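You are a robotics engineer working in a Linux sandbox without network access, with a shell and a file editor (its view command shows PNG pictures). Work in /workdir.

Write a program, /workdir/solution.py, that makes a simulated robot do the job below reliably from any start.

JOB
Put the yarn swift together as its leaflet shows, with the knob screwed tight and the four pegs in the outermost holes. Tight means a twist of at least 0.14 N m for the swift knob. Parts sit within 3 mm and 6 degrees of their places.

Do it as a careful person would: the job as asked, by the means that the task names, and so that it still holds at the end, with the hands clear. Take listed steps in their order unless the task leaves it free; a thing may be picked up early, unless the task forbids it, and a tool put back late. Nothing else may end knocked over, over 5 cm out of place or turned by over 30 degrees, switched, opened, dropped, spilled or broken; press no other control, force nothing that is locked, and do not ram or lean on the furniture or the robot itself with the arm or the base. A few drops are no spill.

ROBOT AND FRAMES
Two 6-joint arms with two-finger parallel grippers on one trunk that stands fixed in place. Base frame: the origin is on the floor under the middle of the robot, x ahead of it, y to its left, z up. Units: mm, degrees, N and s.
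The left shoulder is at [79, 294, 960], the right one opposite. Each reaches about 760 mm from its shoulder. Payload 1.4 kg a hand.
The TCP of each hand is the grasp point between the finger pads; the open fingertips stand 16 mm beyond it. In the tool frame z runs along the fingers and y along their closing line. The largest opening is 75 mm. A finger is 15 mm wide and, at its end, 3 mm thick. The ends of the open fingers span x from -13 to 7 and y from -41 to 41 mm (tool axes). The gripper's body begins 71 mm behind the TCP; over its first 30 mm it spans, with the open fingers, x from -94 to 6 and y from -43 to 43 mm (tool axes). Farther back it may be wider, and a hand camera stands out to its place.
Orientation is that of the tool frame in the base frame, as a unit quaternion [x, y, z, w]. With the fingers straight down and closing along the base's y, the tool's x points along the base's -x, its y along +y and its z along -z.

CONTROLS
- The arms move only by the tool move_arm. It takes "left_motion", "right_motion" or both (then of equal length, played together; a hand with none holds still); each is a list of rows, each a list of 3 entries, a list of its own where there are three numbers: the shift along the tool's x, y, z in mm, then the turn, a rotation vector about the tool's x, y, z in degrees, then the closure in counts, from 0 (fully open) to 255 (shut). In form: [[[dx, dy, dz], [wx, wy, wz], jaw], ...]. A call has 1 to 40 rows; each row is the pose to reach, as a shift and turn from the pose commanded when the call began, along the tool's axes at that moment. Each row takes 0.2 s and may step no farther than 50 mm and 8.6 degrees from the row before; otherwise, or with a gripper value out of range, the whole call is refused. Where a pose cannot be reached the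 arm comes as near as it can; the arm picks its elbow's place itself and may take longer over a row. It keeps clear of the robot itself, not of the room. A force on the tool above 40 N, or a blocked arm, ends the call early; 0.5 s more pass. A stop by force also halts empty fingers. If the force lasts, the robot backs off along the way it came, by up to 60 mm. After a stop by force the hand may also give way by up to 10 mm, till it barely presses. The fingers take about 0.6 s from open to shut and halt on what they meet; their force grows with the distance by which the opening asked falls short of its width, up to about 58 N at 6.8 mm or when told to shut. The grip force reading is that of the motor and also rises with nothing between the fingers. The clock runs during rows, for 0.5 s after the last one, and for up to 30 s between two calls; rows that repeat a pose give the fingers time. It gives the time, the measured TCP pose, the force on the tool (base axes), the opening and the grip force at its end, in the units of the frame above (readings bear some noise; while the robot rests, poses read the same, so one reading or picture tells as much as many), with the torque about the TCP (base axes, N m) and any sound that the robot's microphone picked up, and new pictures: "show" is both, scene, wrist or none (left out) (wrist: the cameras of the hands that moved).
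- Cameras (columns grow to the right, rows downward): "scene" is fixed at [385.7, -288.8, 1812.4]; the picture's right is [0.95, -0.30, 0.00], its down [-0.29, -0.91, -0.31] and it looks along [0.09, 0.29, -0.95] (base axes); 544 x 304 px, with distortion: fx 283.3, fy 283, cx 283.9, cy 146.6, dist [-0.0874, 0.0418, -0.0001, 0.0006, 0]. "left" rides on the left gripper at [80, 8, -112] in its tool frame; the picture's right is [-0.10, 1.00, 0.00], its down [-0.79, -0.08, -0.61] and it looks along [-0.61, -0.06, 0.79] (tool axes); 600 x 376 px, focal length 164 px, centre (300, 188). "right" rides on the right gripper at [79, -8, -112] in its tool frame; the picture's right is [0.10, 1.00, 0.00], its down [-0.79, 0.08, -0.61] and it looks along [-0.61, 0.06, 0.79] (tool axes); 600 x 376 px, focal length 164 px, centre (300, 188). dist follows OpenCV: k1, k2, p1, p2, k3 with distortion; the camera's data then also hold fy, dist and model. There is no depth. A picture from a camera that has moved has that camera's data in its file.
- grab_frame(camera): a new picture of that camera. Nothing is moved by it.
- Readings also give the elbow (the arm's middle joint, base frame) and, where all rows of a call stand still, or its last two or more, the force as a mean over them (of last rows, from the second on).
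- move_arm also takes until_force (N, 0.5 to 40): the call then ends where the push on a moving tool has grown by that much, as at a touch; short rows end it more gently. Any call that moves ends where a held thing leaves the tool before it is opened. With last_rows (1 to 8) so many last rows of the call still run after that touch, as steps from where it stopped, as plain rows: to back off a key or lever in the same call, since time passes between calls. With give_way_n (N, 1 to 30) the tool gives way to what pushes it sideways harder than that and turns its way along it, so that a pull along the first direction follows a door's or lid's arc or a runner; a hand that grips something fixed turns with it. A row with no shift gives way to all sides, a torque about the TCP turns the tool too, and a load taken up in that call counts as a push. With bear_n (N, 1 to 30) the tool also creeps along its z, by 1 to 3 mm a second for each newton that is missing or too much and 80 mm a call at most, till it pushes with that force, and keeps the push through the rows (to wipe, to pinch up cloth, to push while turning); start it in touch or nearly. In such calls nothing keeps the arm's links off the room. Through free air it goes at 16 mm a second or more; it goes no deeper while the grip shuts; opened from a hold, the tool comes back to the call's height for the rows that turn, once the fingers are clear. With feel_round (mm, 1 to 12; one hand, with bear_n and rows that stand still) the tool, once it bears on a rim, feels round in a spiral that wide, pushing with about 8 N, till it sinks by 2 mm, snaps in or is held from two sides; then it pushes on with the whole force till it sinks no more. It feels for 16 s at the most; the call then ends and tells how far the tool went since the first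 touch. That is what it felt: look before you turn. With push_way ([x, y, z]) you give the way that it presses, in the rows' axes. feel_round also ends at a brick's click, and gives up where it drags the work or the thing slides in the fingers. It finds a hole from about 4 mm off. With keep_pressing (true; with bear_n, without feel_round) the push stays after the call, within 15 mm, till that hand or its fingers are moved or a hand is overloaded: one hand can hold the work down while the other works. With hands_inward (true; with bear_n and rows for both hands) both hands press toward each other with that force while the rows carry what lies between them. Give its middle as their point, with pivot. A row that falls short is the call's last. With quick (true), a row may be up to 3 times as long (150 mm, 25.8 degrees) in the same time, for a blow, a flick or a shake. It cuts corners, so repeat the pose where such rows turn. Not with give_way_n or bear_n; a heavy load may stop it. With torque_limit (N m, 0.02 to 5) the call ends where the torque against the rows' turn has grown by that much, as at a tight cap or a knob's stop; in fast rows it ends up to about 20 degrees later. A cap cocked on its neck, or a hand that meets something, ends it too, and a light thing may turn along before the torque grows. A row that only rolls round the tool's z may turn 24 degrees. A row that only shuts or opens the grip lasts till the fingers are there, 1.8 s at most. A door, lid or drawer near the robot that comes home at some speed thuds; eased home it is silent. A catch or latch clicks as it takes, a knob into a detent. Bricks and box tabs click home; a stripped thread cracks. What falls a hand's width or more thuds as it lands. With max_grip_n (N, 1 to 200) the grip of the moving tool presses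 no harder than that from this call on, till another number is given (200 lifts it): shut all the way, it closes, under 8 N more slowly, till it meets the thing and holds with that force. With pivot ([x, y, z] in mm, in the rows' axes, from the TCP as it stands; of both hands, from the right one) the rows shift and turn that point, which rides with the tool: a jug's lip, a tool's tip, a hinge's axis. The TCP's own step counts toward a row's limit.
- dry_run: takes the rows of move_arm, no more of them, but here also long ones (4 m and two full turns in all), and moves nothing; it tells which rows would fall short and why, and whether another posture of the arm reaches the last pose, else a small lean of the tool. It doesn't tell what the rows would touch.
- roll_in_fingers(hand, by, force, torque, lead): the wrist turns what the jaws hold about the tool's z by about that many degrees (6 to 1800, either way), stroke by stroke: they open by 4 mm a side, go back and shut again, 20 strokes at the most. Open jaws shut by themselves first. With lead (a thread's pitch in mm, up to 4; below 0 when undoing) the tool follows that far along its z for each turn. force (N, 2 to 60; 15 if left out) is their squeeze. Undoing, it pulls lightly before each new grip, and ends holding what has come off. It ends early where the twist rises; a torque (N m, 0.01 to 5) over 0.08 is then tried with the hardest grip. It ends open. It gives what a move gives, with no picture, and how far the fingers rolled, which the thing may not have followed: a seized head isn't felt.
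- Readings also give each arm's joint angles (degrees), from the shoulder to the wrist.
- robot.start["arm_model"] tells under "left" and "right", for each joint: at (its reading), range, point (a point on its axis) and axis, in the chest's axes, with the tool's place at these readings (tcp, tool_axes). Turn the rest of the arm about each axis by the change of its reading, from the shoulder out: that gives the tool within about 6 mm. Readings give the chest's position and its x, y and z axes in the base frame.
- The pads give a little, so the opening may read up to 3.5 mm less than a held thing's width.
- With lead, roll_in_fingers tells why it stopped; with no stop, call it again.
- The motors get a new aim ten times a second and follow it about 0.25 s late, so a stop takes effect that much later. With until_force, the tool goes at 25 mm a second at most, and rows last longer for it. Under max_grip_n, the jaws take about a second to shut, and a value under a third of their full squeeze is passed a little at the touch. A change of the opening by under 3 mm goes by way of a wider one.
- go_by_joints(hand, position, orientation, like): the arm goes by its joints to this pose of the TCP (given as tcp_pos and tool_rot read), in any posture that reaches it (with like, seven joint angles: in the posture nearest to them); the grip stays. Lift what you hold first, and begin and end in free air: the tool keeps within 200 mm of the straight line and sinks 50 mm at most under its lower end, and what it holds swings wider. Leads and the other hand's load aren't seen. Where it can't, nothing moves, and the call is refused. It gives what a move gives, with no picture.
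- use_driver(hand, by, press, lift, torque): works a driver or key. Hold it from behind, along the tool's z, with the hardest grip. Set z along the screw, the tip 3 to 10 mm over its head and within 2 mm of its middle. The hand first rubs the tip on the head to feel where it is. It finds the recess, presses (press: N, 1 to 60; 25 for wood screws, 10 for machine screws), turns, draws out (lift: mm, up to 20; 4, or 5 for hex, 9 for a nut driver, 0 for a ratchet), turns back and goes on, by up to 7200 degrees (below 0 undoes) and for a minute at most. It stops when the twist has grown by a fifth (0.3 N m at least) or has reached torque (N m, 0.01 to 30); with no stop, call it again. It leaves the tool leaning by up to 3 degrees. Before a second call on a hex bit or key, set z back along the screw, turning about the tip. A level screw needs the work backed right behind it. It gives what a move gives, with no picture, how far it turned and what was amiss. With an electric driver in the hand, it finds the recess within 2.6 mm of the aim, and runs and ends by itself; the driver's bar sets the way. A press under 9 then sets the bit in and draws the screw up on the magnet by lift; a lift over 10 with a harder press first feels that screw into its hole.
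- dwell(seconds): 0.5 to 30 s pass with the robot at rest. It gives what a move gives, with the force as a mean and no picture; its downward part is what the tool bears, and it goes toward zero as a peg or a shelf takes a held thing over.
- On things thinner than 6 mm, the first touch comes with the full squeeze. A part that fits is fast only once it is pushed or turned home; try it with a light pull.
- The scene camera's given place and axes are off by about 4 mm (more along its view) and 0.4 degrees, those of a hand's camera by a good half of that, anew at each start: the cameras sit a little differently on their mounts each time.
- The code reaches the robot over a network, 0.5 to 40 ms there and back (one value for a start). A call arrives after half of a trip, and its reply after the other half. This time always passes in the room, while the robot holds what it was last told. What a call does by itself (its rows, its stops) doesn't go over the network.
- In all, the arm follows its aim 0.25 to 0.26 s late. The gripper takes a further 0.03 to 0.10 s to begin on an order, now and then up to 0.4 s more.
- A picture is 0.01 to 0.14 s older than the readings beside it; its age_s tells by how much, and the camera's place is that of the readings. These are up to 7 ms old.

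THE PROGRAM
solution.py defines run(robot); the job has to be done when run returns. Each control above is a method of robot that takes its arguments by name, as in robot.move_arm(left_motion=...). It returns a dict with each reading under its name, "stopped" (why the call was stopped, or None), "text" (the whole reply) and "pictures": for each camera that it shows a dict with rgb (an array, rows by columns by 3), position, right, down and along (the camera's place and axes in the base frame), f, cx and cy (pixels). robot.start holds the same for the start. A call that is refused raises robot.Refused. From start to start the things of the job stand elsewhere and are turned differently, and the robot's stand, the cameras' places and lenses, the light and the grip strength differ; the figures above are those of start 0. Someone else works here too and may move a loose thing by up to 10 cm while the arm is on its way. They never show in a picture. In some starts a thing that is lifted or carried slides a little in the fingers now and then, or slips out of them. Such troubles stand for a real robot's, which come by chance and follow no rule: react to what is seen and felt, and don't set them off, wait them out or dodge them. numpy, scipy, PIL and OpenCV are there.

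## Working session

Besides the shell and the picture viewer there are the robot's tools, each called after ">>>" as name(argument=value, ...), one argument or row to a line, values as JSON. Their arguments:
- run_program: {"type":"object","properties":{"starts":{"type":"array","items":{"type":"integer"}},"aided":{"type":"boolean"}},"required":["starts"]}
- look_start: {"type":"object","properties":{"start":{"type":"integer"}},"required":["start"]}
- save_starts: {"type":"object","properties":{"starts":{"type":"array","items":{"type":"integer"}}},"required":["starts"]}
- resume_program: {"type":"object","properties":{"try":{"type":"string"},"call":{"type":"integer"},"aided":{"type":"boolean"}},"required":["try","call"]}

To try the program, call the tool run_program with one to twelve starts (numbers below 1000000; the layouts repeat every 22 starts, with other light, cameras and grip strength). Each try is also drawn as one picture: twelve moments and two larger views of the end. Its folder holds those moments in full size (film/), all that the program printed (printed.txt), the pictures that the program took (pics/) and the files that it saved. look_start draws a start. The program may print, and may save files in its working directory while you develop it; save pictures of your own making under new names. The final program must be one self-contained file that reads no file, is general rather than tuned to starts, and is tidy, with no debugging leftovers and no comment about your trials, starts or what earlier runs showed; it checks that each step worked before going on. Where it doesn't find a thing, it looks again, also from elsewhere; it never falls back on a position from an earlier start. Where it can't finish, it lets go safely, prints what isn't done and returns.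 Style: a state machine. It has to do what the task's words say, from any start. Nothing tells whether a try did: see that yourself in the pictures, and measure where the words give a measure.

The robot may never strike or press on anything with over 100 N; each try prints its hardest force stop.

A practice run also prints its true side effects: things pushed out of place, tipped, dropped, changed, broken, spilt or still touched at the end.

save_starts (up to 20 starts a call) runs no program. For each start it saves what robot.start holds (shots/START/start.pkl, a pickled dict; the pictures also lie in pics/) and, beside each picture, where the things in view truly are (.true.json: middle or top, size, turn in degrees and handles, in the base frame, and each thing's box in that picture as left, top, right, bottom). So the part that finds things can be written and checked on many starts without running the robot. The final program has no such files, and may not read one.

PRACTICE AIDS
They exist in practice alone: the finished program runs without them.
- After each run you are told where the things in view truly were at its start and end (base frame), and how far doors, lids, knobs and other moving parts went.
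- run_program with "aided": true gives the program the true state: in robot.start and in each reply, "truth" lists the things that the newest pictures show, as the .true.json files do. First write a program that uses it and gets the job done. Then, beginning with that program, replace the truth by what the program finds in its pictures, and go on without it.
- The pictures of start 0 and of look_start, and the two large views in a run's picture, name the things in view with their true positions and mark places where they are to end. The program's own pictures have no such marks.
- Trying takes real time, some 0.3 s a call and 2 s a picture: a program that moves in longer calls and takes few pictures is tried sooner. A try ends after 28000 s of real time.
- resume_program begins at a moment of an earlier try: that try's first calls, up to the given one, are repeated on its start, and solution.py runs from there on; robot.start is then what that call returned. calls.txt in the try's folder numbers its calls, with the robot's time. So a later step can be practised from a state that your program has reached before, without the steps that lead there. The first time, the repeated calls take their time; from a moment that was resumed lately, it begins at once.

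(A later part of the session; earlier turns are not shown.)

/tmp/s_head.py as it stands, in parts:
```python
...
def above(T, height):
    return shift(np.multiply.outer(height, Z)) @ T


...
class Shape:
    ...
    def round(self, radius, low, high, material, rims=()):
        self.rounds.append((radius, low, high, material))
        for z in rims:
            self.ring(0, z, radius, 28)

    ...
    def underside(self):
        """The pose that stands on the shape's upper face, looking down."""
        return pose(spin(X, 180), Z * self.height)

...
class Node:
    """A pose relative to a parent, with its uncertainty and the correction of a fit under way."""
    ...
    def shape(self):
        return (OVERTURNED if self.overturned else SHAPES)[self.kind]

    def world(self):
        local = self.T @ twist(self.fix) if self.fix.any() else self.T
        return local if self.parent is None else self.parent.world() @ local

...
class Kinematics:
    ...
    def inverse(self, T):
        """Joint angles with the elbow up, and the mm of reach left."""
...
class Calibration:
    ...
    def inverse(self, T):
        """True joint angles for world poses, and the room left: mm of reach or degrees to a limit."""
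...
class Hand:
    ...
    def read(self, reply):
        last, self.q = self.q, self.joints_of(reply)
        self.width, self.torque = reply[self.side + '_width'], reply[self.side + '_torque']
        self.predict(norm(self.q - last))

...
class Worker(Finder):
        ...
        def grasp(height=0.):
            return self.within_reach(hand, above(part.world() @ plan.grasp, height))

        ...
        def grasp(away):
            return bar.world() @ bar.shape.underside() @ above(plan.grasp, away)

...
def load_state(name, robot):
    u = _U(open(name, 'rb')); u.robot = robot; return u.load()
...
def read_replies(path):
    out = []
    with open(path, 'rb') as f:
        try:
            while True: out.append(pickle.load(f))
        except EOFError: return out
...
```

```bash
cd /workdir/src; sed -n 56,78p 40_hand.py; cat 60_find.py; ls /workdir/runs/058_start112 /workdir/runs/058_start103; cat /workdir/dev/xflip.py /workdir/dev/full.py; cat /tmp/t1.py
```

```text
        sway = angle(self.tool[:3, 2], R[..., 2], self.axes[4])
        roll = angle(self.tool[:3, 0], (spin(-self.axes[4], sway) @ R)[..., 0], self.axes[5])
        q = self.at + np.stack([turn * self.axes[0, 2], *np.degrees([shoulder, elbow, -pitch - shoulder - elbow]),
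                                sway, roll], -1)
        q[..., 5] = wrap(q[..., 5])
        return q, a + b - c


class Calibration:
    """A Kalman filter for the difference between where the tool is read and where it is.

    Each joint has an offset, a scale error, play and a sag under load. The joints' errors also hold
    a shift of the tool that about cancels what the offsets do to its place. The arm's foot and the
    tool are each a little off, and a last term takes up what holds only near the present posture.
    """

    JOINTS, SHIFT, FOOT, TOOL, LOCAL = slice(27), slice(24, 27), slice(27, 33), slice(33, 39), slice(39, 45)
    SIGMA = np.r_[np.c_[(.5, 1.2, 1.2, 3.5, 3, 3), [.4] * 6, (.2, .1, .1, .1, .1, .1), [.4] * 6].ravel(),
                  4, 4, 4, 6, 6, 4, .6, 1.2, .7, 1, 1, 1, .3, .3, .3, .8, .8, .8, .15, .15, .15]
    MIDDLE = np.array([0, 30, 75, 70, 90, 0])

    def __init__(self, kinematics):
        self.kinematics = kinematics
# -------------------------------------------------------------------------------------- finding

BARS, DISCS = ('lower', 'upper', 'rack', 'base', 'foot'), ('spacer', 'knob', 'washer')
PEGS = ('peg1', 'peg2', 'peg3', 'peg4')
CELL = 4.
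PLAN_X, PLAN_Y = np.arange(240, 841, CELL), np.arange(-720, 621, CELL)
PLAN = grid(PLAN_X, PLAN_Y)
LIGHT_WOOD, DARK_WOOD = (.25, .6, .03), (-.33, .73, -.04)
TINT_BESIDE_BOARD = dict(lower=LIGHT_WOOD, upper=LIGHT_WOOD, rack=LIGHT_WOOD, base=DARK_WOOD, foot=DARK_WOOD,
                         washer=DARK_WOOD, peg=DARK_WOOD, spacer=(.48, .33, 0), knob=(-.8, .21, -.03))


def on_plan(height):
    return np.c_[PLAN, np.full(len(PLAN), height)]


def blobs(likeness, weight, length, width, yaws, rim=14):
    """The best places for a bar or disc in a plan of the bench: score, x, y and yaw."""
    weight, likeness = (a.reshape(len(PLAN_X), -1).astype(np.float32) for a in (weight, likeness))
    reach = int((np.hypot(length, width) / 2 + rim) / CELL) + 2
    offsets = grid(*[np.arange(-reach, reach + 1) * CELL] * 2)
    scores = []
    for yaw in yaws:
        local = offsets @ spin(Z, yaw)[:2, :2]
        out = (abs(local) - (length / 2, width / 2)).max(1) if length > width else norm(local, axis=1) - width / 2
        means = []
        for zone, least in ((out < -2, .55), ((out > 3) & (out < 3 + rim), .3)):
            kernel = (zone / zone.sum()).reshape(2 * reach + 1, -1).astype(np.float32)
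            seen, found = (cv2.filter2D(image, -1, kernel, borderType=cv2.BORDER_CONSTANT)
                           for image in (weight, weight * likeness))
            means.append(found / np.maximum(seen, least))
        scores.append(means[0] - means[1])
    score, yaw = np.max(scores, 0).ravel(), np.array(yaws)[np.argmax(scores, 0).ravel()]
    peaks = []
    while len(peaks) < 4 and score.max() > .15:
        i = score.argmax()
        peaks.append((score[i], *PLAN[i], yaw[i]))
        local = (PLAN - PLAN[i]) @ spin(Z, yaw[i])[:2, :2]
        score[(abs(local) < (length * .7, width)).all(1)] = 0
    return peaks


class Finder(Bench):
    """Finds the things in the pictures, without knowing where they are."""

    def __init__(self, robot):
        super().__init__(robot)
        picture = robot.start['pictures']['scene']
        self.given_camera = frame([picture[axis] for axis in ('right', 'down', 'along')], picture['position'])
        self.scene_camera, self.astray = Node(self.given_camera), {}

    def scene(self):
        """A new picture from the fixed camera, with the robot's arms left out."""
        view = View(self.robot.grab_frame(camera='scene')['pictures']['scene'], self.scene_camera)
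        for hand in self.hands:
            for points in hand.limbs():
                view.hide(points)
        return view

    def find_board(self, views):
        """Place the board, and the fixed camera by it; gives the share of its edges that were seen."""
        self.scene_camera.put(self.given_camera, None, 0)
        blue, weight = np.zeros((2, len(PLAN)))
        for view in views:
            uv = view.project(on_plan(BOARD_TOP))[0]
            bright, red, green = tints(view.soft)[view.pixels(uv)].T
            blue += view.shows(uv) & (bright > 4.1) & (red < -.02) & (abs(green) < .11)
            weight += view.shows(uv)
        peaks = blobs(blue / np.maximum(weight, 1), weight > 0, *2 * BOARD_HALF, np.arange(-110, -69, 2), 30)
        if not peaks or peaks[0][0] < .35:
            return 0
        _, x, y, yaw = peaks[0]
        board = self.things['board'] = Node(pose(spin(Z, yaw), (x, y, BOARD_TOP)), None, (12, 6, 0, 0, 0, 1.5), 'board')
        self.scene_camera.doubt((1, 1, 8, .1, .1, 0))
        for node in (board, self.scene_camera):
            align(views, [board], node)
        fit = Fit(views, [board])
        fit.keep()
        board.cov, self.scene_camera.cov = np.zeros((6, 6)), np.diag([4, 4, 9, .04, .04, .04])
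        return fit.match(board)

    def candidates(self, kind, views, others):
        """Places where something of the part's colour and size lies."""
        shape, board = SHAPES[kind], self.things['board']
        points = on_plan(BOARD_TOP + min(shape.height, 20) / 2)
        over_board = (abs(apply(inv(board.T), points)[:, :2]) < BOARD_HALF).all(1)
        likeness, weight = np.zeros((2, len(points)))
        for view in views:
            uv, seen = view.project(points)
            free = view.shows(uv, [apply(thing.world(), thing.shape.hull()) for thing in others if thing is not board])
            tint = tints(view.soft)[view.pixels(uv)]
            if (free & over_board).sum() > 500:
                unlike = (tint - np.median(tint[free & over_board], 0) - TINT_BESIDE_BOARD[kind]) / (.24, .2, .1)
                sharpness = free * view.f * (view.node.world()[2, 3] - BOARD_TOP) / (seen ** 2).sum(1)
                likeness += sharpness * np.exp(-(unlike ** 2).sum(1) / 2)
                weight += sharpness
        usable = (weight > .05) & (over_board | (TINT_BESIDE_BOARD[kind] is not LIGHT_WOOD))
        return blobs(likeness / (weight + 1e-6), usable, shape.length, shape.width,
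                     np.arange(-90, 90, 3) if shape.boxes else [0])

    def rests(self, kind, x, y, yaw):
        """Ways in which a part may lie near a place, on the board, on the table or leaning on the board's edge."""
        shape, board, flat = SHAPES[kind], self.things['board'].T, spin(Z, yaw)
        local = apply(inv(board), np.array([x, y, 0]))[:2]
        edge = np.argmax(abs(local) - BOARD_HALF)
        outward, beyond = board[:3, edge] * np.sign(local[edge]), abs(local[edge]) - BOARD_HALF[edge]
        reach = abs(outward @ flat[:, :2]) @ (shape.length, shape.width) / 2 if shape.boxes else shape.width / 2
        half, step = shape.height / 2, BOARD_TOP - TABLE_TOP - 1
        tilts = np.geomspace(np.radians(47), np.arcsin(step / 2 / reach), 30)
        overhangs = step / np.tan(tilts) - reach * np.cos(tilts) + half * np.sin(tilts)
        ways, along = {}, 8 if shape.boxes else 3
        for change in (0, -4, 4):
            centre = np.array([x, y, 0]) + outward * change
            if beyond + change < 1:
                ways.setdefault('board', (pose(flat, centre + Z * BOARD_TOP), (along, 3, 0, 0, 0, 1.5)))
            elif beyond + change > reach:
                ways.setdefault('table', (pose(flat, centre + Z * (TABLE_TOP + 1)), (along, 3, 1, 0, 0, 1.5)))
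            else:
                tilt = np.interp(beyond + change, overhangs, tilts)
                R = spin(np.cross(Z, outward), np.degrees(tilt)) @ flat
                centre[2] = TABLE_TOP + 1 + reach * np.sin(tilt) + half * np.cos(tilt)
                tipping = (5, 1.5) if shape.boxes else (8, 8)
                ways[change] = pose(R, centre - R[:, 2] * half), (along, 2.5, 1.5, *tipping, 1.5)
        return [Node(T, None, sigma, kind) for T, sigma in ways.values()]

    def settle(self, part, views, others):
        """Fit a guessed part to the pictures; gives the share of its edges that they bear out."""
        align(views, others + [part], part)
        fit = Fit(views, others + [part], (3, 2), part)
        fit.keep()
        return fit.match(part) * min(fit.shown(part) / 3, 1)

    def find(self, name, views, least=1.05):
        """Look for a part all over the bench; tells whether it was found."""
        kind, part = name.rstrip('1234'), self.things.get(name) or self.astray.get(name)
        others = [thing for thing in self.things.values() if part not in thing.lineage()]
        best, most = None, least
        for score, x, y, yaw in self.candidates(kind, views, others):
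            far = part is not None and norm(part.world()[:2, 3] - (x, y)) > 150
            for guess in self.rests(kind, x, y, yaw) if score + .9 > most else ():
                merit = score + self.settle(guess, views, others) - .15 * far
                if merit > most:
                    best, most = guess, merit
        if best is None:
            return False
        if part is None:
            part = best
        elif best.shape.boxes and best.T[:3, 0] @ part.world()[:3, 0] < 0:
            best.T = best.T @ pose(spin(Z, 180))
        part.T, part.cov, part.parent = best.T, best.cov * 4, None
        self.things[name] = self.astray.pop(name, part)
        if kind == 'rack':
            for peg, x in zip(PEGS, (75, 25, -25, -75)):
                self.things.setdefault(peg, Node(shift((x, 0, 4)), part, (.3, .3, 0, .7, .7, 0), 'peg'))
        return True

    def evidence(self, views, *parts):
        """How much the pictures speak for these parts as they are thought to lie."""
        fit = Fit(views, list(self.things.values()), (2,), *parts)
        return fit.shown(*parts) * (fit.match(*parts) - .6)

    def tell_apart(self, views, *names):
        """Swap two bars of one size if their notches suit the pictures better that way."""
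        a, b = (self.things[name] for name in names)
        before = self.evidence(views, a, b)
        a.T, a.cov, b.T, b.cov = b.T, b.cov, a.T, a.cov
        if self.evidence(views, a, b) < before:
            a.T, a.cov, b.T, b.cov = b.T, b.cov, a.T, a.cov

    def tell_side(self, views, bar):
        """See by its notch whether a bar has landed upside down."""
        bar.overturned = False
        before = self.evidence(views, bar)
        bar.overturned = True
        bar.overturned = self.evidence(views, bar) > before

    def find_feet(self, views):
        """Measure anew how the feet lie, as they may have turned under the arms."""
        base, lower, things = self.things['base'], self.things['lower'], list(self.things.values())
        known, place = lower.cov, lower.T[:3, 3]
        lower.put(lower.world(), None, 0)
        base.doubt(Z_TURN * 18)
        align(views, things, base)
        Fit(views, things, (3, 2), base).keep()
        lower.T, lower.parent, lower.cov = pose(upright(inv(base.T) @ lower.T)[:3, :3], place), base, known

    def park(self, hand):
        """Draw a hand back; the left one no farther out than the board goes, as the room may end there."""
        end = self.things['board'].T[1, 3] + BOARD_HALF[0] if self.things else 0
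        heading, x, y = (0, 285, np.clip(end, 280, 440)) if hand.side == 'left' else (-25, 250, -490)
        rest = pose(aim(heading, 8), (x, y, 970))
        if norm(hand.T[:3, 3] - rest[:3, 3]) > 40:
            self.travel(hand, rest)

    def survey(self):
        """Find all things and calibrate both arms by them."""
        self.things, views = {}, [self.scene()]
        self.find_board(views)
        for hand in self.hands:
            self.park(hand)
        views.append(self.scene())
        if self.find_board(views) < .4:
            raise Trouble('the parts board is not to be seen')
        for name in BARS[:2]:
            if self.find(name, views, .75):
                self.things[name].doubt(ON_PLANE * 4)
        for hand in self.hands:
            seen = list(itertools.islice(self.overlook(hand), 2))
            if len(seen) < 2:
                raise Trouble(f'the {hand.side} camera does not make out the board')
            views += seen
        self.things = dict(board=self.things['board'])
        for name in BARS + DISCS:
            if not self.find(name, views):
                self.search(name)
        self.tell_apart(views, 'lower', 'upper')
        self.tell_apart(views, 'base', 'foot')
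        Fit(views, list(self.things.values()), (3, 2)).keep()

    def make_room(self, hand):
        """Draw the other hand back."""
        self.park(self.other(hand))

    def overlook(self, hand):
        """Yields pictures from high above the hand's half of the board."""
        side, (x, y) = 1 if hand.side == 'left' else -1, self.things['board'].T[:2, 3]
        self.make_room(hand)
        for heading, pitch, ahead, aside, height in ((20, 0, -110, 290, 970), (55, 20, -90, 190, 945),
                                                     (0, 10, -160, 200, 990), (35, -10, -40, 260, 950)):
            tool = pose(aim(-side * heading, pitch), (x + ahead, y * .7 + side * aside, height))
            tools = self.within_reach(hand, above(tool, np.array([0, 20, 40])))
            self.travel(hand, tools[np.argmax(np.minimum(self.clearance(tools, OPEN), 45))], OPEN)
            if self.look(hand):
                yield self.view

    def search(self, name):
        """Look for a part in new pictures, from more and more places, the nearest first."""
        if name in self.things and not any(thing.parent is self.things[name] for thing in self.things.values()):
            self.astray[name] = self.things.pop(name)
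        last = self.things.get(name) or self.astray.get(name)
        views = []
        for hand in self.hands if last and last.world()[1, 3] > 0 else self.hands[::-1]:
            for view in self.overlook(hand):
                views.append(view)
                if len(views) > 1 and self.find(name, views + [self.scene()]):
                    return
        raise Trouble(f'the {name} is not to be found')


/workdir/runs/058_start103:
calls.txt
film
film.png
log.txt
ov
pics
printed.txt
replies.pkl
solution.py
state_103.pkl
state_112.pkl
state_116.pkl
state_125.pkl
state_127.pkl
state_13.pkl
state_21.pkl
state_51.pkl
state_61.pkl
state_87.pkl
state_90.pkl

/workdir/runs/058_start112:
calls.txt
film
film.png
log.txt
ov
pics
printed.txt
replies.pkl
solution.py
state_102.pkl
state_104.pkl
state_106.pkl
state_108.pkl
state_12.pkl
state_15.pkl
state_24.pkl
state_32.pkl
state_59.pkl
state_67.pkl
state_90.pkl
TRIES = 5
Node.overturned = False
_ch = Job.choose
def choose(self):
    if 'upper' in self.done: say('UPPER DONE', dict(self.failures)); raise SystemExit
    return _ch(self)
Job.choose = choose
FLIPPED = set()
_ins = Job.insert
def insert(self):
    if start_number() > 108 and self.step in ('lower', 'upper') and self.step not in FLIPPED:
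        FLIPPED.add(self.step); self.turn_over(); self.things[self.step].overturned = True
    return _ins(self)
Job.insert = insert
_pk = Worker.pick
def pick(self, plan, fallen): return _pk(self, plan, True)
Worker.pick = pick
_ts = Finder.tell_side
def tell_side(self, views, bar):
    ev = []
    for v in views:
        bar.overturned = False; a = self.evidence([v], bar); bar.overturned = True; ev.append(round(float(a - self.evidence([v], bar)), 1))
    _ts(self, views, bar); say(self.robot.n, 'SIDE', bar.kind, bar.overturned, ev)
Finder.tell_side = tell_side
import builtins, traceback
_LOG = open('log.txt', 'w')
def log(*a): builtins.print(*a, file=_LOG); _LOG.flush()
def say(*a): builtins.print(*a); log(*a)
def _true(self, part, c):
    ts = [t for t in self.robot.last.get('truth') or [] if t['name'].split()[-1] == part.kind or t['name'] == 'swift arm' and part.kind == ('upper' if t['tilt'] > 90 else 'lower')]
    if not ts: return ''
    t = min(ts, key=lambda t: norm(t['centre'] - c)); return f" TRUE d{(c - t['centre']).round(1)} y{t['yaw']:.0f} t{t['tilt']}"
LOOK = Bench.look
def _look(self, hand, part=None, *a, **kw):
    f = LOOK(self, hand, part, *a, **kw); fr = sys._getframe(1); part = part or hand.load
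    if fr.f_code.co_name == 'sight': fr = fr.f_back
    o = f"{self.robot.n:4d} {hand.side[0]} {fr.f_code.co_name:9s} " + ('FAIL' if f is None else f'{f.match(*f.things):.2f}') + f" {hand.T[:3,3].round(0)} F{hand.force.round(0)} w{hand.width}"
    if part is not None and f is not None and part in f.things:
        W = part.world(); c = apply(W, Z * part.shape.height / 2)
        o += f" {part.kind} {f.match(part):.2f}/{f.shown(part):.0f} {c.round(1)} y{bearing(W[:3,0]):.1f} t{lean(W):.1f}" + _true(self, part, c)
    if hand.load and fr.f_code.co_name != 'pick' and self.holder: o += f" miss{untwist(inv(self.holder.world()) @ hand.load.world() @ inv(self.place)).round(1)[3:]}{(apply(inv(self.holder.world()), hand.load.world()[:3,3]) - self.place[:3,3]).round(1)}"
    log(o); return f
Bench.look = _look
def desc(p):
    if p is None: return 'NONE'
    G=p.grasp; return f"{p.part.kind} {p.hand.side[0]} c{p.cost:4.1f} off{G[0,3]:4.0f} z{G[2,3]:.0f} pitch{np.degrees(np.arcsin(-G[2,0])):3.0f} roll{np.degrees(np.arcsin(G[2,1])):3.0f} seat{p.seat:2d}"
def _t(self): return self.robot.last.get('t') or self.robot.__dict__.get('tt', 0)
def _state(name):
    old = getattr(Job, name)
    def state(self):
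        if name in ('choose', 'insert', 'recover'):
            v, t = self.view, self.trouble; self.view = None
            self.trouble = None; self.saved = (name, str(t), getattr(t, 'part', None)); save_state(self, f'state_{self.robot.n}.pkl'); self.view, self.trouble = v, t
        if name != 'choose': log(f'== {self.robot.n} t{_t(self)} {name} {self.step}')
        try: return old(self)
        except Exception as e:
            if not isinstance(e, Trouble): say('!!!! ' + traceback.format_exc()[-900:])
            say(f'!! {self.robot.n} {self.step}/{name}: {str(e)[:150]}', [f.name for f in traceback.extract_tb(e.__traceback__)[2:5]]); raise
        finally:
            if name == 'begin' and 'board' in self.things: log(report(self, start_number()))
    setattr(Job, name, state)
for _n in 'begin choose fetch bring_in_reach turn_over insert verify screw_down inspect recover withdraw give_up'.split(): _state(_n)
def _note(cls, name, f):
    old = getattr(cls, name)
    def m(self, *a, **k):
        r = old(self, *a, **k); log(f'{self.robot.n:4d}   {name}', f(self, r, *a)); return r
    setattr(cls, name, m)
_note(Job, 'planned', lambda s, r: desc(s.plan))
_note(Worker, 'wiggle', lambda s, r, h, seat, *a: f'{s.miss(h, seat)[:3].round(1)} F{h.force}')
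_note(Worker, 'feel', lambda s, r, h, seat, *a: f'{s.miss(h, seat)[:3].round(1)} F{h.force}')
_note(Worker, 'stroke', lambda s, r, *a: r) if 0 else 0
_note(Worker, 'turn_arms', lambda s, r, a: f"{a:.0f} skew {s.skew():.1f}")
_note(Finder, 'find', lambda s, r, n, *a: f"{n} {r} " + (f"{s.things[n].T[:3,3].round(0)} y{bearing(s.things[n].T[:3,0]):.0f} t{lean(s.things[n].T):.0f}" if r else ''))
_send = Hand.send
def send(self, *a, **k):
    _send(self, *a, **k); self.robot.tt = self.robot.last['t']; fr = sys._getframe(1)
    while fr.f_code.co_name in ('follow', 'trace', 'line', 'grip', 'rise'): fr = fr.f_back
    snd = [l for l in self.robot.last['text'].split('\n') if not l.startswith(('left', 'right', 'chest', 't:')) and l.strip()]
    if snd: log(f'{self.robot.n:4d}   {fr.f_code.co_name} TEXT', str(snd)[:200])
    if fr.f_code.co_name == 'tighten' and 'push' not in k and self.width < 40: log(f'{self.robot.n:4d}   twist {self.torque[2]} F{self.force}')
Hand.send = send
def report(b, s):
    th = things_from_truth(s); B = b.things['board'].T; W = th['board'].T @ inv(B)
    o = f'board {(B[:2,3]-th["board"].T[:2,3]).round(0)} {bearing(B[:3,0])+90:.1f} '
    for n in BARS + DISCS:
        if n not in b.things: o += f'| {n} NONE '; continue
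        if n not in th: o += f'| {n} ?? '; continue
        c = lambda T: apply(T, Z * min(SHAPES[n].height, 22) / 2)
        d = c(W @ b.things[n].world()) - c(th[n].world())
        if norm(d) > 2.5: o += f'| {n} {d.round(0)} '
        if lean(b.things[n].T) > 2: o += f'({n} {lean(b.things[n].T):.0f}) '
    return o
RESUME = None
_note(Worker, 'pull', lambda s, r, p: r)
def run(robot):
    if RESUME:
        path = RESUME[start_number()]
        n = int(path.split('_')[-1].split('.')[0]); robot = Rec(robot, n); b = load_state('/workdir/runs/' + path, robot)
        b.__dict__.setdefault('moves', collections.Counter())
        name, text, part = b.saved; b.trouble = Lost(part) if part else Trouble(text); b.begin = getattr(b, name)
    else:
        robot = Rec(robot); b = Job(robot)
    OVERLAY[0] = (robot, 'ov'); t = time.time()
    b.run(); say('END', b.left_to_do(), dict(b.failures), f'real {time.time() - t:.0f} cpu {time.process_time():.0f}')
_note(Worker, 'let_down', lambda s, r, h, seat, g: f'{g} {s.miss(h, seat)[:3].round(1)} F{h.force}')
import time
exec(open('/tmp/s_head.py').read())
Node.overturned=False
class R: pass
for run,n in (('056_start85',None),('056_start90',None),("056_start96",None),("056_start89",None),("056_start87",None)):
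  import glob
  for f in sorted(glob.glob(f'/workdir/runs/{run}/state_*.pkl'),key=lambda f:int(f.split('_')[-1][:-4]))[:9]:
    b=load_state(f,R())
    h=[h for h in b.hands if h.load]
    if not h or h[0].load.kind not in OVERTURNED: continue
    h=h[0]; t=time.time(); G=inv(h.load.T)
    def travel(hand,goal,width=None):
        hand.node.T=goal; print('  goal',goal[:3,3].round(0),'z',goal[:3,2].round(2),'q',hand.calibration.inverse(goal)[0].round(0), 'bar', hand.load.world()[:3,3].round(0), hand.load.world()[:3,0].round(2))
    b.travel=travel; b.look=lambda h:None
    print(run,h.side,h.load.kind,G[:3,3].round(0),G[:3,2].round(2))
    try:
        b.hold_out(h); ok=b.planned(); p=b.plan
        if ok:
            T=p.part.world()@p.part.shape.underside()@p.grasp
            print('  plan',p.hand.side,round(p.cost,1),p.grasp[:3,3].round(0),p.grasp[:3,2].round(2),p.hand.calibration.inverse(T)[0].round(0),round(time.time()-t,1))
        else: print('  NO PLAN')
    except Trouble as e: print('  ',e)
print(b.hands[0].kinematics.limits.T)
```

```bash
cd /workdir; cat dev/head.py; tail -40 runs/058_start112/printed.txt | cut -c1-260
```

```text
# ---- development harness (never part of the final file)
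import pickle, json, os, io, sys, time
np.set_printoptions(linewidth=220, suppress=True, precision=2)
_G = globals()
class _P(pickle.Pickler):
    def persistent_id(self, o):
        if isinstance(o, type) and _G.get(o.__name__) is o and o.__module__ == _G['Node'].__module__: return ('cls', o.__name__)
        if isinstance(o, Rec): return ('robot',)
    def reducer_override(self, o):
        t = type(o)
        if _G.get(t.__name__) is t and t.__module__ == _G['Node'].__module__ and not isinstance(o, (Rec, BaseException)):
            return object.__new__, (t,), o.__dict__
        return NotImplemented
class _U(pickle.Unpickler):
    def persistent_load(self, p):
        return _G[p[1]] if p[0] == 'cls' else self.robot
def save_state(obj, name):
    with open(name, 'wb') as f: _P(f).dump(obj)
def load_state(name, robot):
    u = _U(open(name, 'rb')); u.robot = robot; return u.load()
def _pack(r):
    r = dict(r)
    r['pictures'] = {k: dict(p, rgb=cv2.imencode('.png', p['rgb'])[1]) for k, p in (r.get('pictures') or {}).items()}
    return r
def _unpack(r):
    r = dict(r)
    r['pictures'] = {k: dict(p, rgb=cv2.imdecode(p['rgb'], 1)) for k, p in r['pictures'].items()}
    return r
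class Rec:
    "records all replies; counts calls"
    def __init__(self, robot, n=0):
        self.r, self.start, self.Refused, self.n, self.last = robot, robot.start, robot.Refused, n, robot.start
        self.f = open('replies.pkl', 'wb'); pickle.dump((n, 'start', {}, _pack(robot.start)), self.f); self.truth = {}; self.spent = {}
    def __getattr__(self, name):
        def call(**kw):
            t0 = time.time(); r = getattr(self.r, name)(**kw); self.n += 1; self.last = r; self.spent[name] = self.spent.get(name, 0) + time.time() - t0
            pickle.dump((self.n, name, kw, _pack(r)), self.f); self.f.flush()
            for t in r.get('truth') or []: self.truth[t['name']] = t
            if r.get('stopped'): print('  STOP', self.n, r['text'][:300])
            return r
        return call
def read_replies(path):
    out = []
    with open(path, 'rb') as f:
        try:
            while True: out.append(pickle.load(f))
        except EOFError: return out
class Replay(Rec):
    class Refused(Exception): pass
    def __init__(self, path, n=0):
        self.log = {x[0]: x for x in read_replies(path)}; self.n = max(n, min(self.log)); self.start = self.last = _unpack(self.log[self.n][3]); self.truth = {}
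    def __getattr__(self, name):
        def call(**kw):
            self.n += 1
            if self.n not in self.log or self.log[self.n][1] != name: raise SystemExit(f'replay ends at {self.n} {name}')
            self.last = _unpack(self.log[self.n][3])
            for t in self.last.get('truth') or []: self.truth[t['name']] = t
            return self.last
        return call
def overlay(view, things, z=2):
    im = view.rgb.copy(); im[view.hidden > 0] *= .8
    im = cv2.resize(im.astype(np.uint8)[:, :, ::-1], None, fx=z, fy=z, interpolation=cv2.INTER_CUBIC)
    e = view.edges(things)
    if len(e['uv']):
        off, sc = view.measure(e, 2); good = ((abs(off) < 1) & (sc > .25)).any(1)
        for p, g in zip(e['uv'], good):
            cv2.circle(im, tuple(np.round(((p + .5) * z - .5) * 16).astype(int)), int(4.5 * z), (0, 255, 0) if g else (0, 0, 255), -1, cv2.LINE_AA, 4)
    return im
OVERLAY = [None]
def draw_fit(f):
    if OVERLAY[0] is not None:
        os.makedirs(OVERLAY[0][1], exist_ok=True)
        cv2.imwrite(f'{OVERLAY[0][1]}/{OVERLAY[0][0].n:04d}.jpg', overlay(f.views[-1], f.things)[::-1, ::-1], [1, 92])
_keep = Fit.keep
def _keep2(self):
    _keep(self)
    if not isinstance(self.views[0], FingerView): draw_fit(self)
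Fit.keep = _keep2
def true_things(s):
    T = {}
    for ss in (s % 22, s % 22 + 22):
        for c in ('scene', 'left', 'right'):
            p = f'/workdir/shots/{ss}/pics/000_{c}.true.json'
            if os.path.exists(p):
                for t in json.load(open(p))['things']: T.setdefault((t['name'], round(t['centre'][0]) if t['name'] == 'swift arm' else 0), t)
    return T
def things_from_truth(s):
    T = true_things(s)
    lo = min((t for t in T.values() if t['name'] == 'swift arm'), key=lambda t: t['centre'][0])
    c = np.array(lo['centre']) + [-65, -30, -9]; th = {}
    B = th['board'] = Node(pose(spin(Z, -90), c), None, 0, 'board')
    th['rack'] = Node(shift((-255, -50, 0)), B, 0, 'rack')
    th['base'] = Node(pose(spin(Z, -45), c + [-50, 0, 0]), None, ON_PLANE, 'base')
    th['lower'] = Node(pose(spin(Z, -90), c + [65, 30, 0]), None, ON_PLANE, 'lower')
    th['upper'] = Node(pose(spin(Z, -90), c + [126, -30, 0]), None, ON_PLANE, 'upper')
    for i in range(4): th[f'peg{i}'] = Node(shift((-180 - 50 * i, -50, 4)), B, (.3, .3, 0, 1, 1, 0), 'peg')
    for t in T.values():
        n = t['name'].split()[-1]
        if n in ('foot', 'spacer', 'washer', 'knob'):
            th[n] = Node(pose(spin(Z, t['yaw']), (*t['centre'][:2], t['centre'][2] - SHAPES[n].height / 2)), None, ON_PLANE if not t['tilt'] else (2, 2, 2, 15, 15, 1), n)
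    return th
def start_number():
    return int(os.getcwd().split('start')[-1])
def tw(T): return untwist(T).round(2)
Hand.bias = np.zeros(6)
_read = Hand.read
def _read2(self, reply):
    self.force = np.array(reply[self.side + '_wrist_force']); _read(self, reply)
Hand.read = _read2
!! 15 foot/fetch: the foot is not where it was ['pick', 'pick', 'check_place']
30 SIDE foot False [10.1, 10.6, 8.1]
96 SIDE lower False [6.0, 1.0, 2.0]
!! 102 lower/turn_over: the left arm stopped: a row fell short ['take_over', 'travel', 'follow']
!! 104 lower/recover: the left arm stopped: a row fell short ['back_off', 'rise', 'follow']
!! 106 lower/recover: the left arm stopped: a row fell short ['back_off', 'rise', 'follow']
!! 108 lower/recover: the left arm stopped: a row fell short ['back_off', 'rise', 'follow']
!! 110 lower/recover: the left arm stopped: a row fell short ['back_off', 'rise', 'follow']
!! 112 lower/give_up: the left arm stopped: a row fell short ['back_off', 'rise', 'follow']
!! 114 lower/give_up: the left arm stopped: a row fell short ['back_off', 'rise', 'follow']
!! 116 lower/give_up: the left arm stopped: a row fell short ['back_off', 'rise', 'follow']
!! 118 lower/give_up: the left arm stopped: a row fell short ['back_off', 'rise', 'follow']
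Not done: lower, upper, washer, knob, tightening, peg1, peg2, peg3, peg4, inspection; the left arm stopped: a row fell short.
END ['lower', 'upper', 'washer', 'knob', 'tightening', 'peg1', 'peg2', 'peg3', 'peg4', 'inspection'] {'foot': 1, 'lower': 9} real 503 cpu 49
```

```bash
cd /workdir; cat > /tmp/t2.py <<'E'
exec(open('/tmp/s_head.py').read())
for run,ns in (('058_start112',(100,101,102,103,104)),('058_start103',(120,121,122,123,124,125))):
    for n,name,kw,r in read_replies(f'/workdir/runs/{run}/replies.pkl'):
        if n in ns:
            print(run,n,name,{k:(len(v) if isinstance(v,list) else v) for k,v in kw.items()})
            print('   ',[l[:330] for l in r['text'].split('\n') if not l.startswith(('chest','t:')) and ('joint' in l or 'tcp' in l or 'elbow' in l or not l.startswith(('left','right')))])
E
cat solution.py > /dev/null; cp solution.py /tmp/solution_058.py; dev/mk dev/head.py >/dev/null; cp solution.py /tmp/s_head.py; cp /tmp/solution_057.py solution.py; python /tmp/t2.py
```

```text
058_start112 100 grab_frame {'camera': 'right'}
    ['taken']
058_start112 101 move_arm {'left_motion': 40}
    ['left_tcp_pos: [232.5, 194.8, 1017.4]', 'left_joint angles: [-23.4, -9.2, 0.0, 140.4, 85.6, 29.6, 69.1]', 'left_elbow: [40.1, 291.1, 1220.9]', 'right_tcp_pos: [460.8, -153.7, 986.9]', 'right_joint angles: [-2.9, 27.3, 0.0, 102.5, 13.4, 14.1, 30.6]', 'right_elbow: [201.1, -306.9, 1195.0]', "left joints allow a turn about the tool's z of: [210.0, -10.0]"]
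058_start112 102 move_arm {'left_motion': 21}
    ['left_tcp_pos: [229.6, 221.0, 990.3]', 'left_joint angles: [-34.9, -10.2, 0.0, 146.3, 84.7, 34.3, 79.6]', 'left_elbow: [38.0, 284.9, 1220.0]', 'right_tcp_pos: [460.8, -153.5, 986.8]', 'right_joint angles: [-2.9, 27.3, 0.0, 102.5, 13.4, 14.0, 30.6]', 'right_elbow: [201.1, -306.9, 1195.0]', "left joints allow a turn about the tool's z of: [0.0, -10.0]"]
058_start112 103 move_arm {'left_motion': 4, 'max_grip_n': 200.0}
    ['left_tcp_pos: [229.8, 221.1, 990.3]', 'left_joint angles: [-34.9, -10.2, 0.0, 146.3, 84.7, 34.2, 79.6]', 'left_elbow: [38.0, 284.9, 1220.0]', 'right_tcp_pos: [460.7, -153.5, 986.8]', 'right_joint angles: [-2.9, 27.3, 0.0, 102.5, 13.4, 14.0, 30.6]', 'right_elbow: [201.1, -306.9, 1195.0]', "left joints allow a turn about the tool's z of: [0.0, -10.0]"]
058_start112 104 move_arm {'left_motion': 10}
    ['left_tcp_pos: [229.8, 221.1, 990.3]', 'left_joint angles: [-34.9, -10.2, 0.0, 146.3, 84.7, 34.2, 79.6]', 'left_elbow: [38.0, 284.9, 1220.0]', 'right_tcp_pos: [460.7, -153.5, 986.8]', 'right_joint angles: [-2.9, 27.3, 0.0, 102.5, 13.4, 14.0, 30.6]', 'right_elbow: [201.1, -306.9, 1195.0]', "left joints allow a turn about the tool's z of: [0.0, -10.0]"]
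058_start103 120 move_arm {'left_motion': 4, 'max_grip_n': 200.0}
    ['left_tcp_pos: [636.0, 75.5, 786.6]', 'left_joint angles: [15.0, 73.5, 0.0, 38.3, 41.1, 52.8, -69.4]', 'left_elbow: [323.9, 229.1, 1034.9]', 'right_tcp_pos: [247.8, -242.1, 973.1]', 'right_joint angles: [-36.7, -6.9, 0.0, 143.5, 79.4, 37.4, 87.2]', 'right_elbow: [51.1, -293.0, 1221.9]', "left joints allow a turn about the tool's z of: [40.0, -10.0]"]
058_start103 121 move_arm {'left_motion': 5}
    ['left_tcp_pos: [633.2, 77.6, 819.7]', 'left_joint angles: [15.0, 71.4, 0.0, 34.6, 47.7, 53.3, -69.4]', 'left_elbow: [321.0, 230.0, 1044.0]', 'right_tcp_pos: [247.8, -242.1, 973.0]', 'right_joint angles: [-36.7, -6.9, 0.0, 143.5, 79.4, 37.4, 87.2]', 'right_elbow: [51.1, -293.0, 1221.9]', "left joints allow a turn about the tool's z of: [40.0, -10.0]"]
058_start103 122 move_arm {'left_motion': 4, 'max_grip_n': 200.0}
    ['left_tcp_pos: [632.7, 77.6, 820.4]', 'left_joint angles: [15.0, 71.4, 0.0, 34.3, 48.0, 53.3, -69.4]', 'left_elbow: [321.0, 230.0, 1044.0]', 'right_tcp_pos: [247.8, -242.1, 973.0]', 'right_joint angles: [-36.7, -6.9, 0.0, 143.5, 79.4, 37.4, 87.2]', 'right_elbow: [51.1, -293.0, 1221.9]', "left joints allow a turn about the tool's z of: [40.0, -10.0]"]
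058_start103 123 move_arm {'left_motion': 6}
    ['left_tcp_pos: [620.5, 82.8, 873.1]', 'left_joint angles: [14.8, 66.1, 0.0, 32.4, 56.2, 53.3, -69.5]', 'left_elbow: [312.8, 232.9, 1067.0]', 'right_tcp_pos: [247.8, -242.1, 973.0]', 'right_joint angles: [-36.7, -6.9, 0.0, 143.5, 79.4, 37.4, 87.2]', 'right_elbow: [51.1, -293.0, 1221.9]', "left joints allow a turn about the tool's z of: [40.0, -10.0]"]
058_start103 124 move_arm {'right_motion': 4, 'max_grip_n': 200.0}
    ['left_tcp_pos: [620.6, 82.8, 873.3]', 'left_joint angles: [14.8, 66.1, 0.0, 32.4, 56.2, 53.3, -69.5]', 'left_elbow: [312.8, 232.9, 1067.0]', 'right_tcp_pos: [247.8, -242.1, 973.0]', 'right_joint angles: [-36.7, -6.9, 0.0, 143.5, 79.4, 37.4, 87.2]', 'right_elbow: [51.1, -293.0, 1221.9]', "right joints allow a turn about the tool's z of: [30.0, -230.0]"]
058_start103 125 move_arm {'right_motion': 11}
    ['left_tcp_pos: [620.6, 82.8, 873.5]', 'left_joint angles: [14.8, 66.1, 0.0, 32.4, 56.2, 53.3, -69.5]', 'left_elbow: [312.8, 232.9, 1067.0]', 'right_tcp_pos: [247.2, -249.8, 986.9]', 'right_joint angles: [-39.7, -10.9, 0.0, 142.3, 82.0, 37.8, 84.0]', 'right_elbow: [37.3, -280.9, 1219.0]', "right joints allow a turn about the tool's z of: [0.0, 0.0]"]
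```

```bash
cd /workdir; cat > /tmp/t2.py <<'E'
exec(open('/tmp/s_head.py').read())
for run,ns in (('058_start112',(102,104)),('058_start103',(125,))):
    for n,name,kw,r in read_replies(f'/workdir/runs/{run}/replies.pkl'):
        if n in ns:
            print(run,n,name,{k:(len(v) if isinstance(v,list) else v) for k,v in kw.items()})
            print('   ',[l[:530] for l in r['text'].split('\n') if 'reach' in l or 'body' in l])
class R: pass
Node.overturned=False
b=load_state('/workdir/runs/058_start112/state_102.pkl',R())
print(b.hands[0].kinematics.limits.T)
p=b.plan; h=p.hand; bar=p.part
print(bar.world().round(2), p.grasp.round(2))
for a in (0,45,90):
    T=bar.world()@bar.shape.underside()@above(p.grasp,a); print(a,T[:3,3].round(0),T[:3,2].round(2),h.calibration.inverse(T))
E
python /tmp/t2.py; cat src/10_math.py | sed -n 1,132p | grep -n "def above" -A6; grep -n "def aim" -A6 src/10_math.py; grep -n "underside" -A8 src/20_shapes.py; sed -n 1,30p src/20_shapes.py
```

```text
058_start112 102 move_arm {'left_motion': 21}
    ["left hand out of reach, approached as far as the arm can: row 7 (row 7: the arm would meet the robot's body; short by 13.0 mm and 5.0 degrees)"]
058_start112 104 move_arm {'left_motion': 10}
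    ["left hand out of reach, approached as far as the arm can: row 1 (row 1: the arm would meet the robot's body; short by 16.0 mm and 5.0 degrees)"]
058_start103 125 move_arm {'right_motion': 11}
    ["right hand out of reach, approached as far as the arm can: row 3 (row 3: the arm would meet the robot's body; short by 28.0 mm and 6.0 degrees)"]
[[-148.  -88.    2.  -88.    2. -118.]
 [ 173.  118.  175.   88.  178.  118.]]
[[  -0.87    0.06    0.49  500.65]
 [  -0.49   -0.13   -0.86 -100.23]
 [   0.01   -0.99    0.14  971.5 ]
 [   0.      0.      0.      1.  ]] [[ -0.87   0.     0.5  -24.07]
 [  0.     1.     0.    -0.  ]
 [ -0.5    0.    -0.87  19.36]
 [  0.     0.     0.     1.  ]]
0 [521. -87. 971.] [-0.01 -0.99  0.13] (array([ 28.15,  54.24,  97.95, -77.9 ,  28.63, -79.43]), np.float64(20.202626681151315))
45 [499. -48. 965.] [-0.01 -0.99  0.13] (array([ 25.05,  50.84, 109.1 , -87.39,  25.66, -77.49]), np.float64(1.229876489197835))
90 [477. -10. 958.] [-0.01 -0.99  0.13] (array([ 21.38,  48.86, 118.61, -97.57,  22.18, -74.57]), np.float64(-19.13830553122679))
92:def above(T, height):
93-    return shift(np.multiply.outer(height, Z)) @ T
94-
95-
96-def eased(length, speed):
97-    """Shares of a way, one a row, that begin and end slowly."""
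98-    n = int(length / speed * 1.5) + 2
119:def aim(heading, pitch, roll=0.):
120-    """Tool axes with the fingers down, then leant toward the heading by pitch, and sideways by roll."""
121-    return spin(Z, heading) @ spin(-Y, pitch) @ np.diag([-1., 1., -1.]) @ spin(X, roll)
122-
123-
124-def grid(*axes):
125-    return np.array(list(itertools.product(*axes)), float)
90:    def underside(self):
91-        """The pose that stands on the shape's upper face, looking down."""
92-        return pose(spin(X, 180), Z * self.height)
93-
94-    def hull(self):
95-        """Points that stand for the shape when it is carried past other things."""
96-        half = self.width / 2
97-        if self.boxes:
98-            return grid(np.linspace(-.5, .5, self.length // 14) * self.length, (-half, half), (0, self.height))
# ---------------------------------------------------------------------------------------- parts

TABLE_TOP, BOARD_TOP = 740., 749.
BOARD_HALF = np.array([400.1, 149.8])
BOLT_TIP = 82.
PIN = 16.
NOTCH = dict(foot=10., upper=9.)
OUTER_HOLE = 200.
WEIGHTS = dict(foot=1.15, spacer=.25, lower=1.8, upper=1.8)
GIVE_IN_FINGERS = dict(peg=.35)

UNKNOWN, BLUE, BIRCH, BEECH, WALNUT, NYLON, BLACK, STEEL, HOLE = range(9)
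COLOURS = np.array([[128, 128, 128], [105, 128, 142], [190, 168, 122], [180, 142, 90], [125, 85, 62],
                    [215, 212, 200], [50, 50, 52], [128, 128, 128], [60, 40, 22]], float)


class Shape:
    """Boxes and upright cylinders, with the edges that a camera sees of them."""

    def __init__(self, length, width, height):
        self.length, self.width, self.height = length, width, height
        self.boxes, self.rounds, self.holes, self.edges = [], [], [], []

    @staticmethod
    def segment(a, b, step=4.):
        a, b = np.array(a, float), np.array(b, float)
        n = max(3, round(norm(b - a) / step))
        return a + np.outer(np.arange(n) + .5, b - a) / n, np.tile((b - a) / n, (n, 1))

    def ring(self, x, z, radius, n):
```

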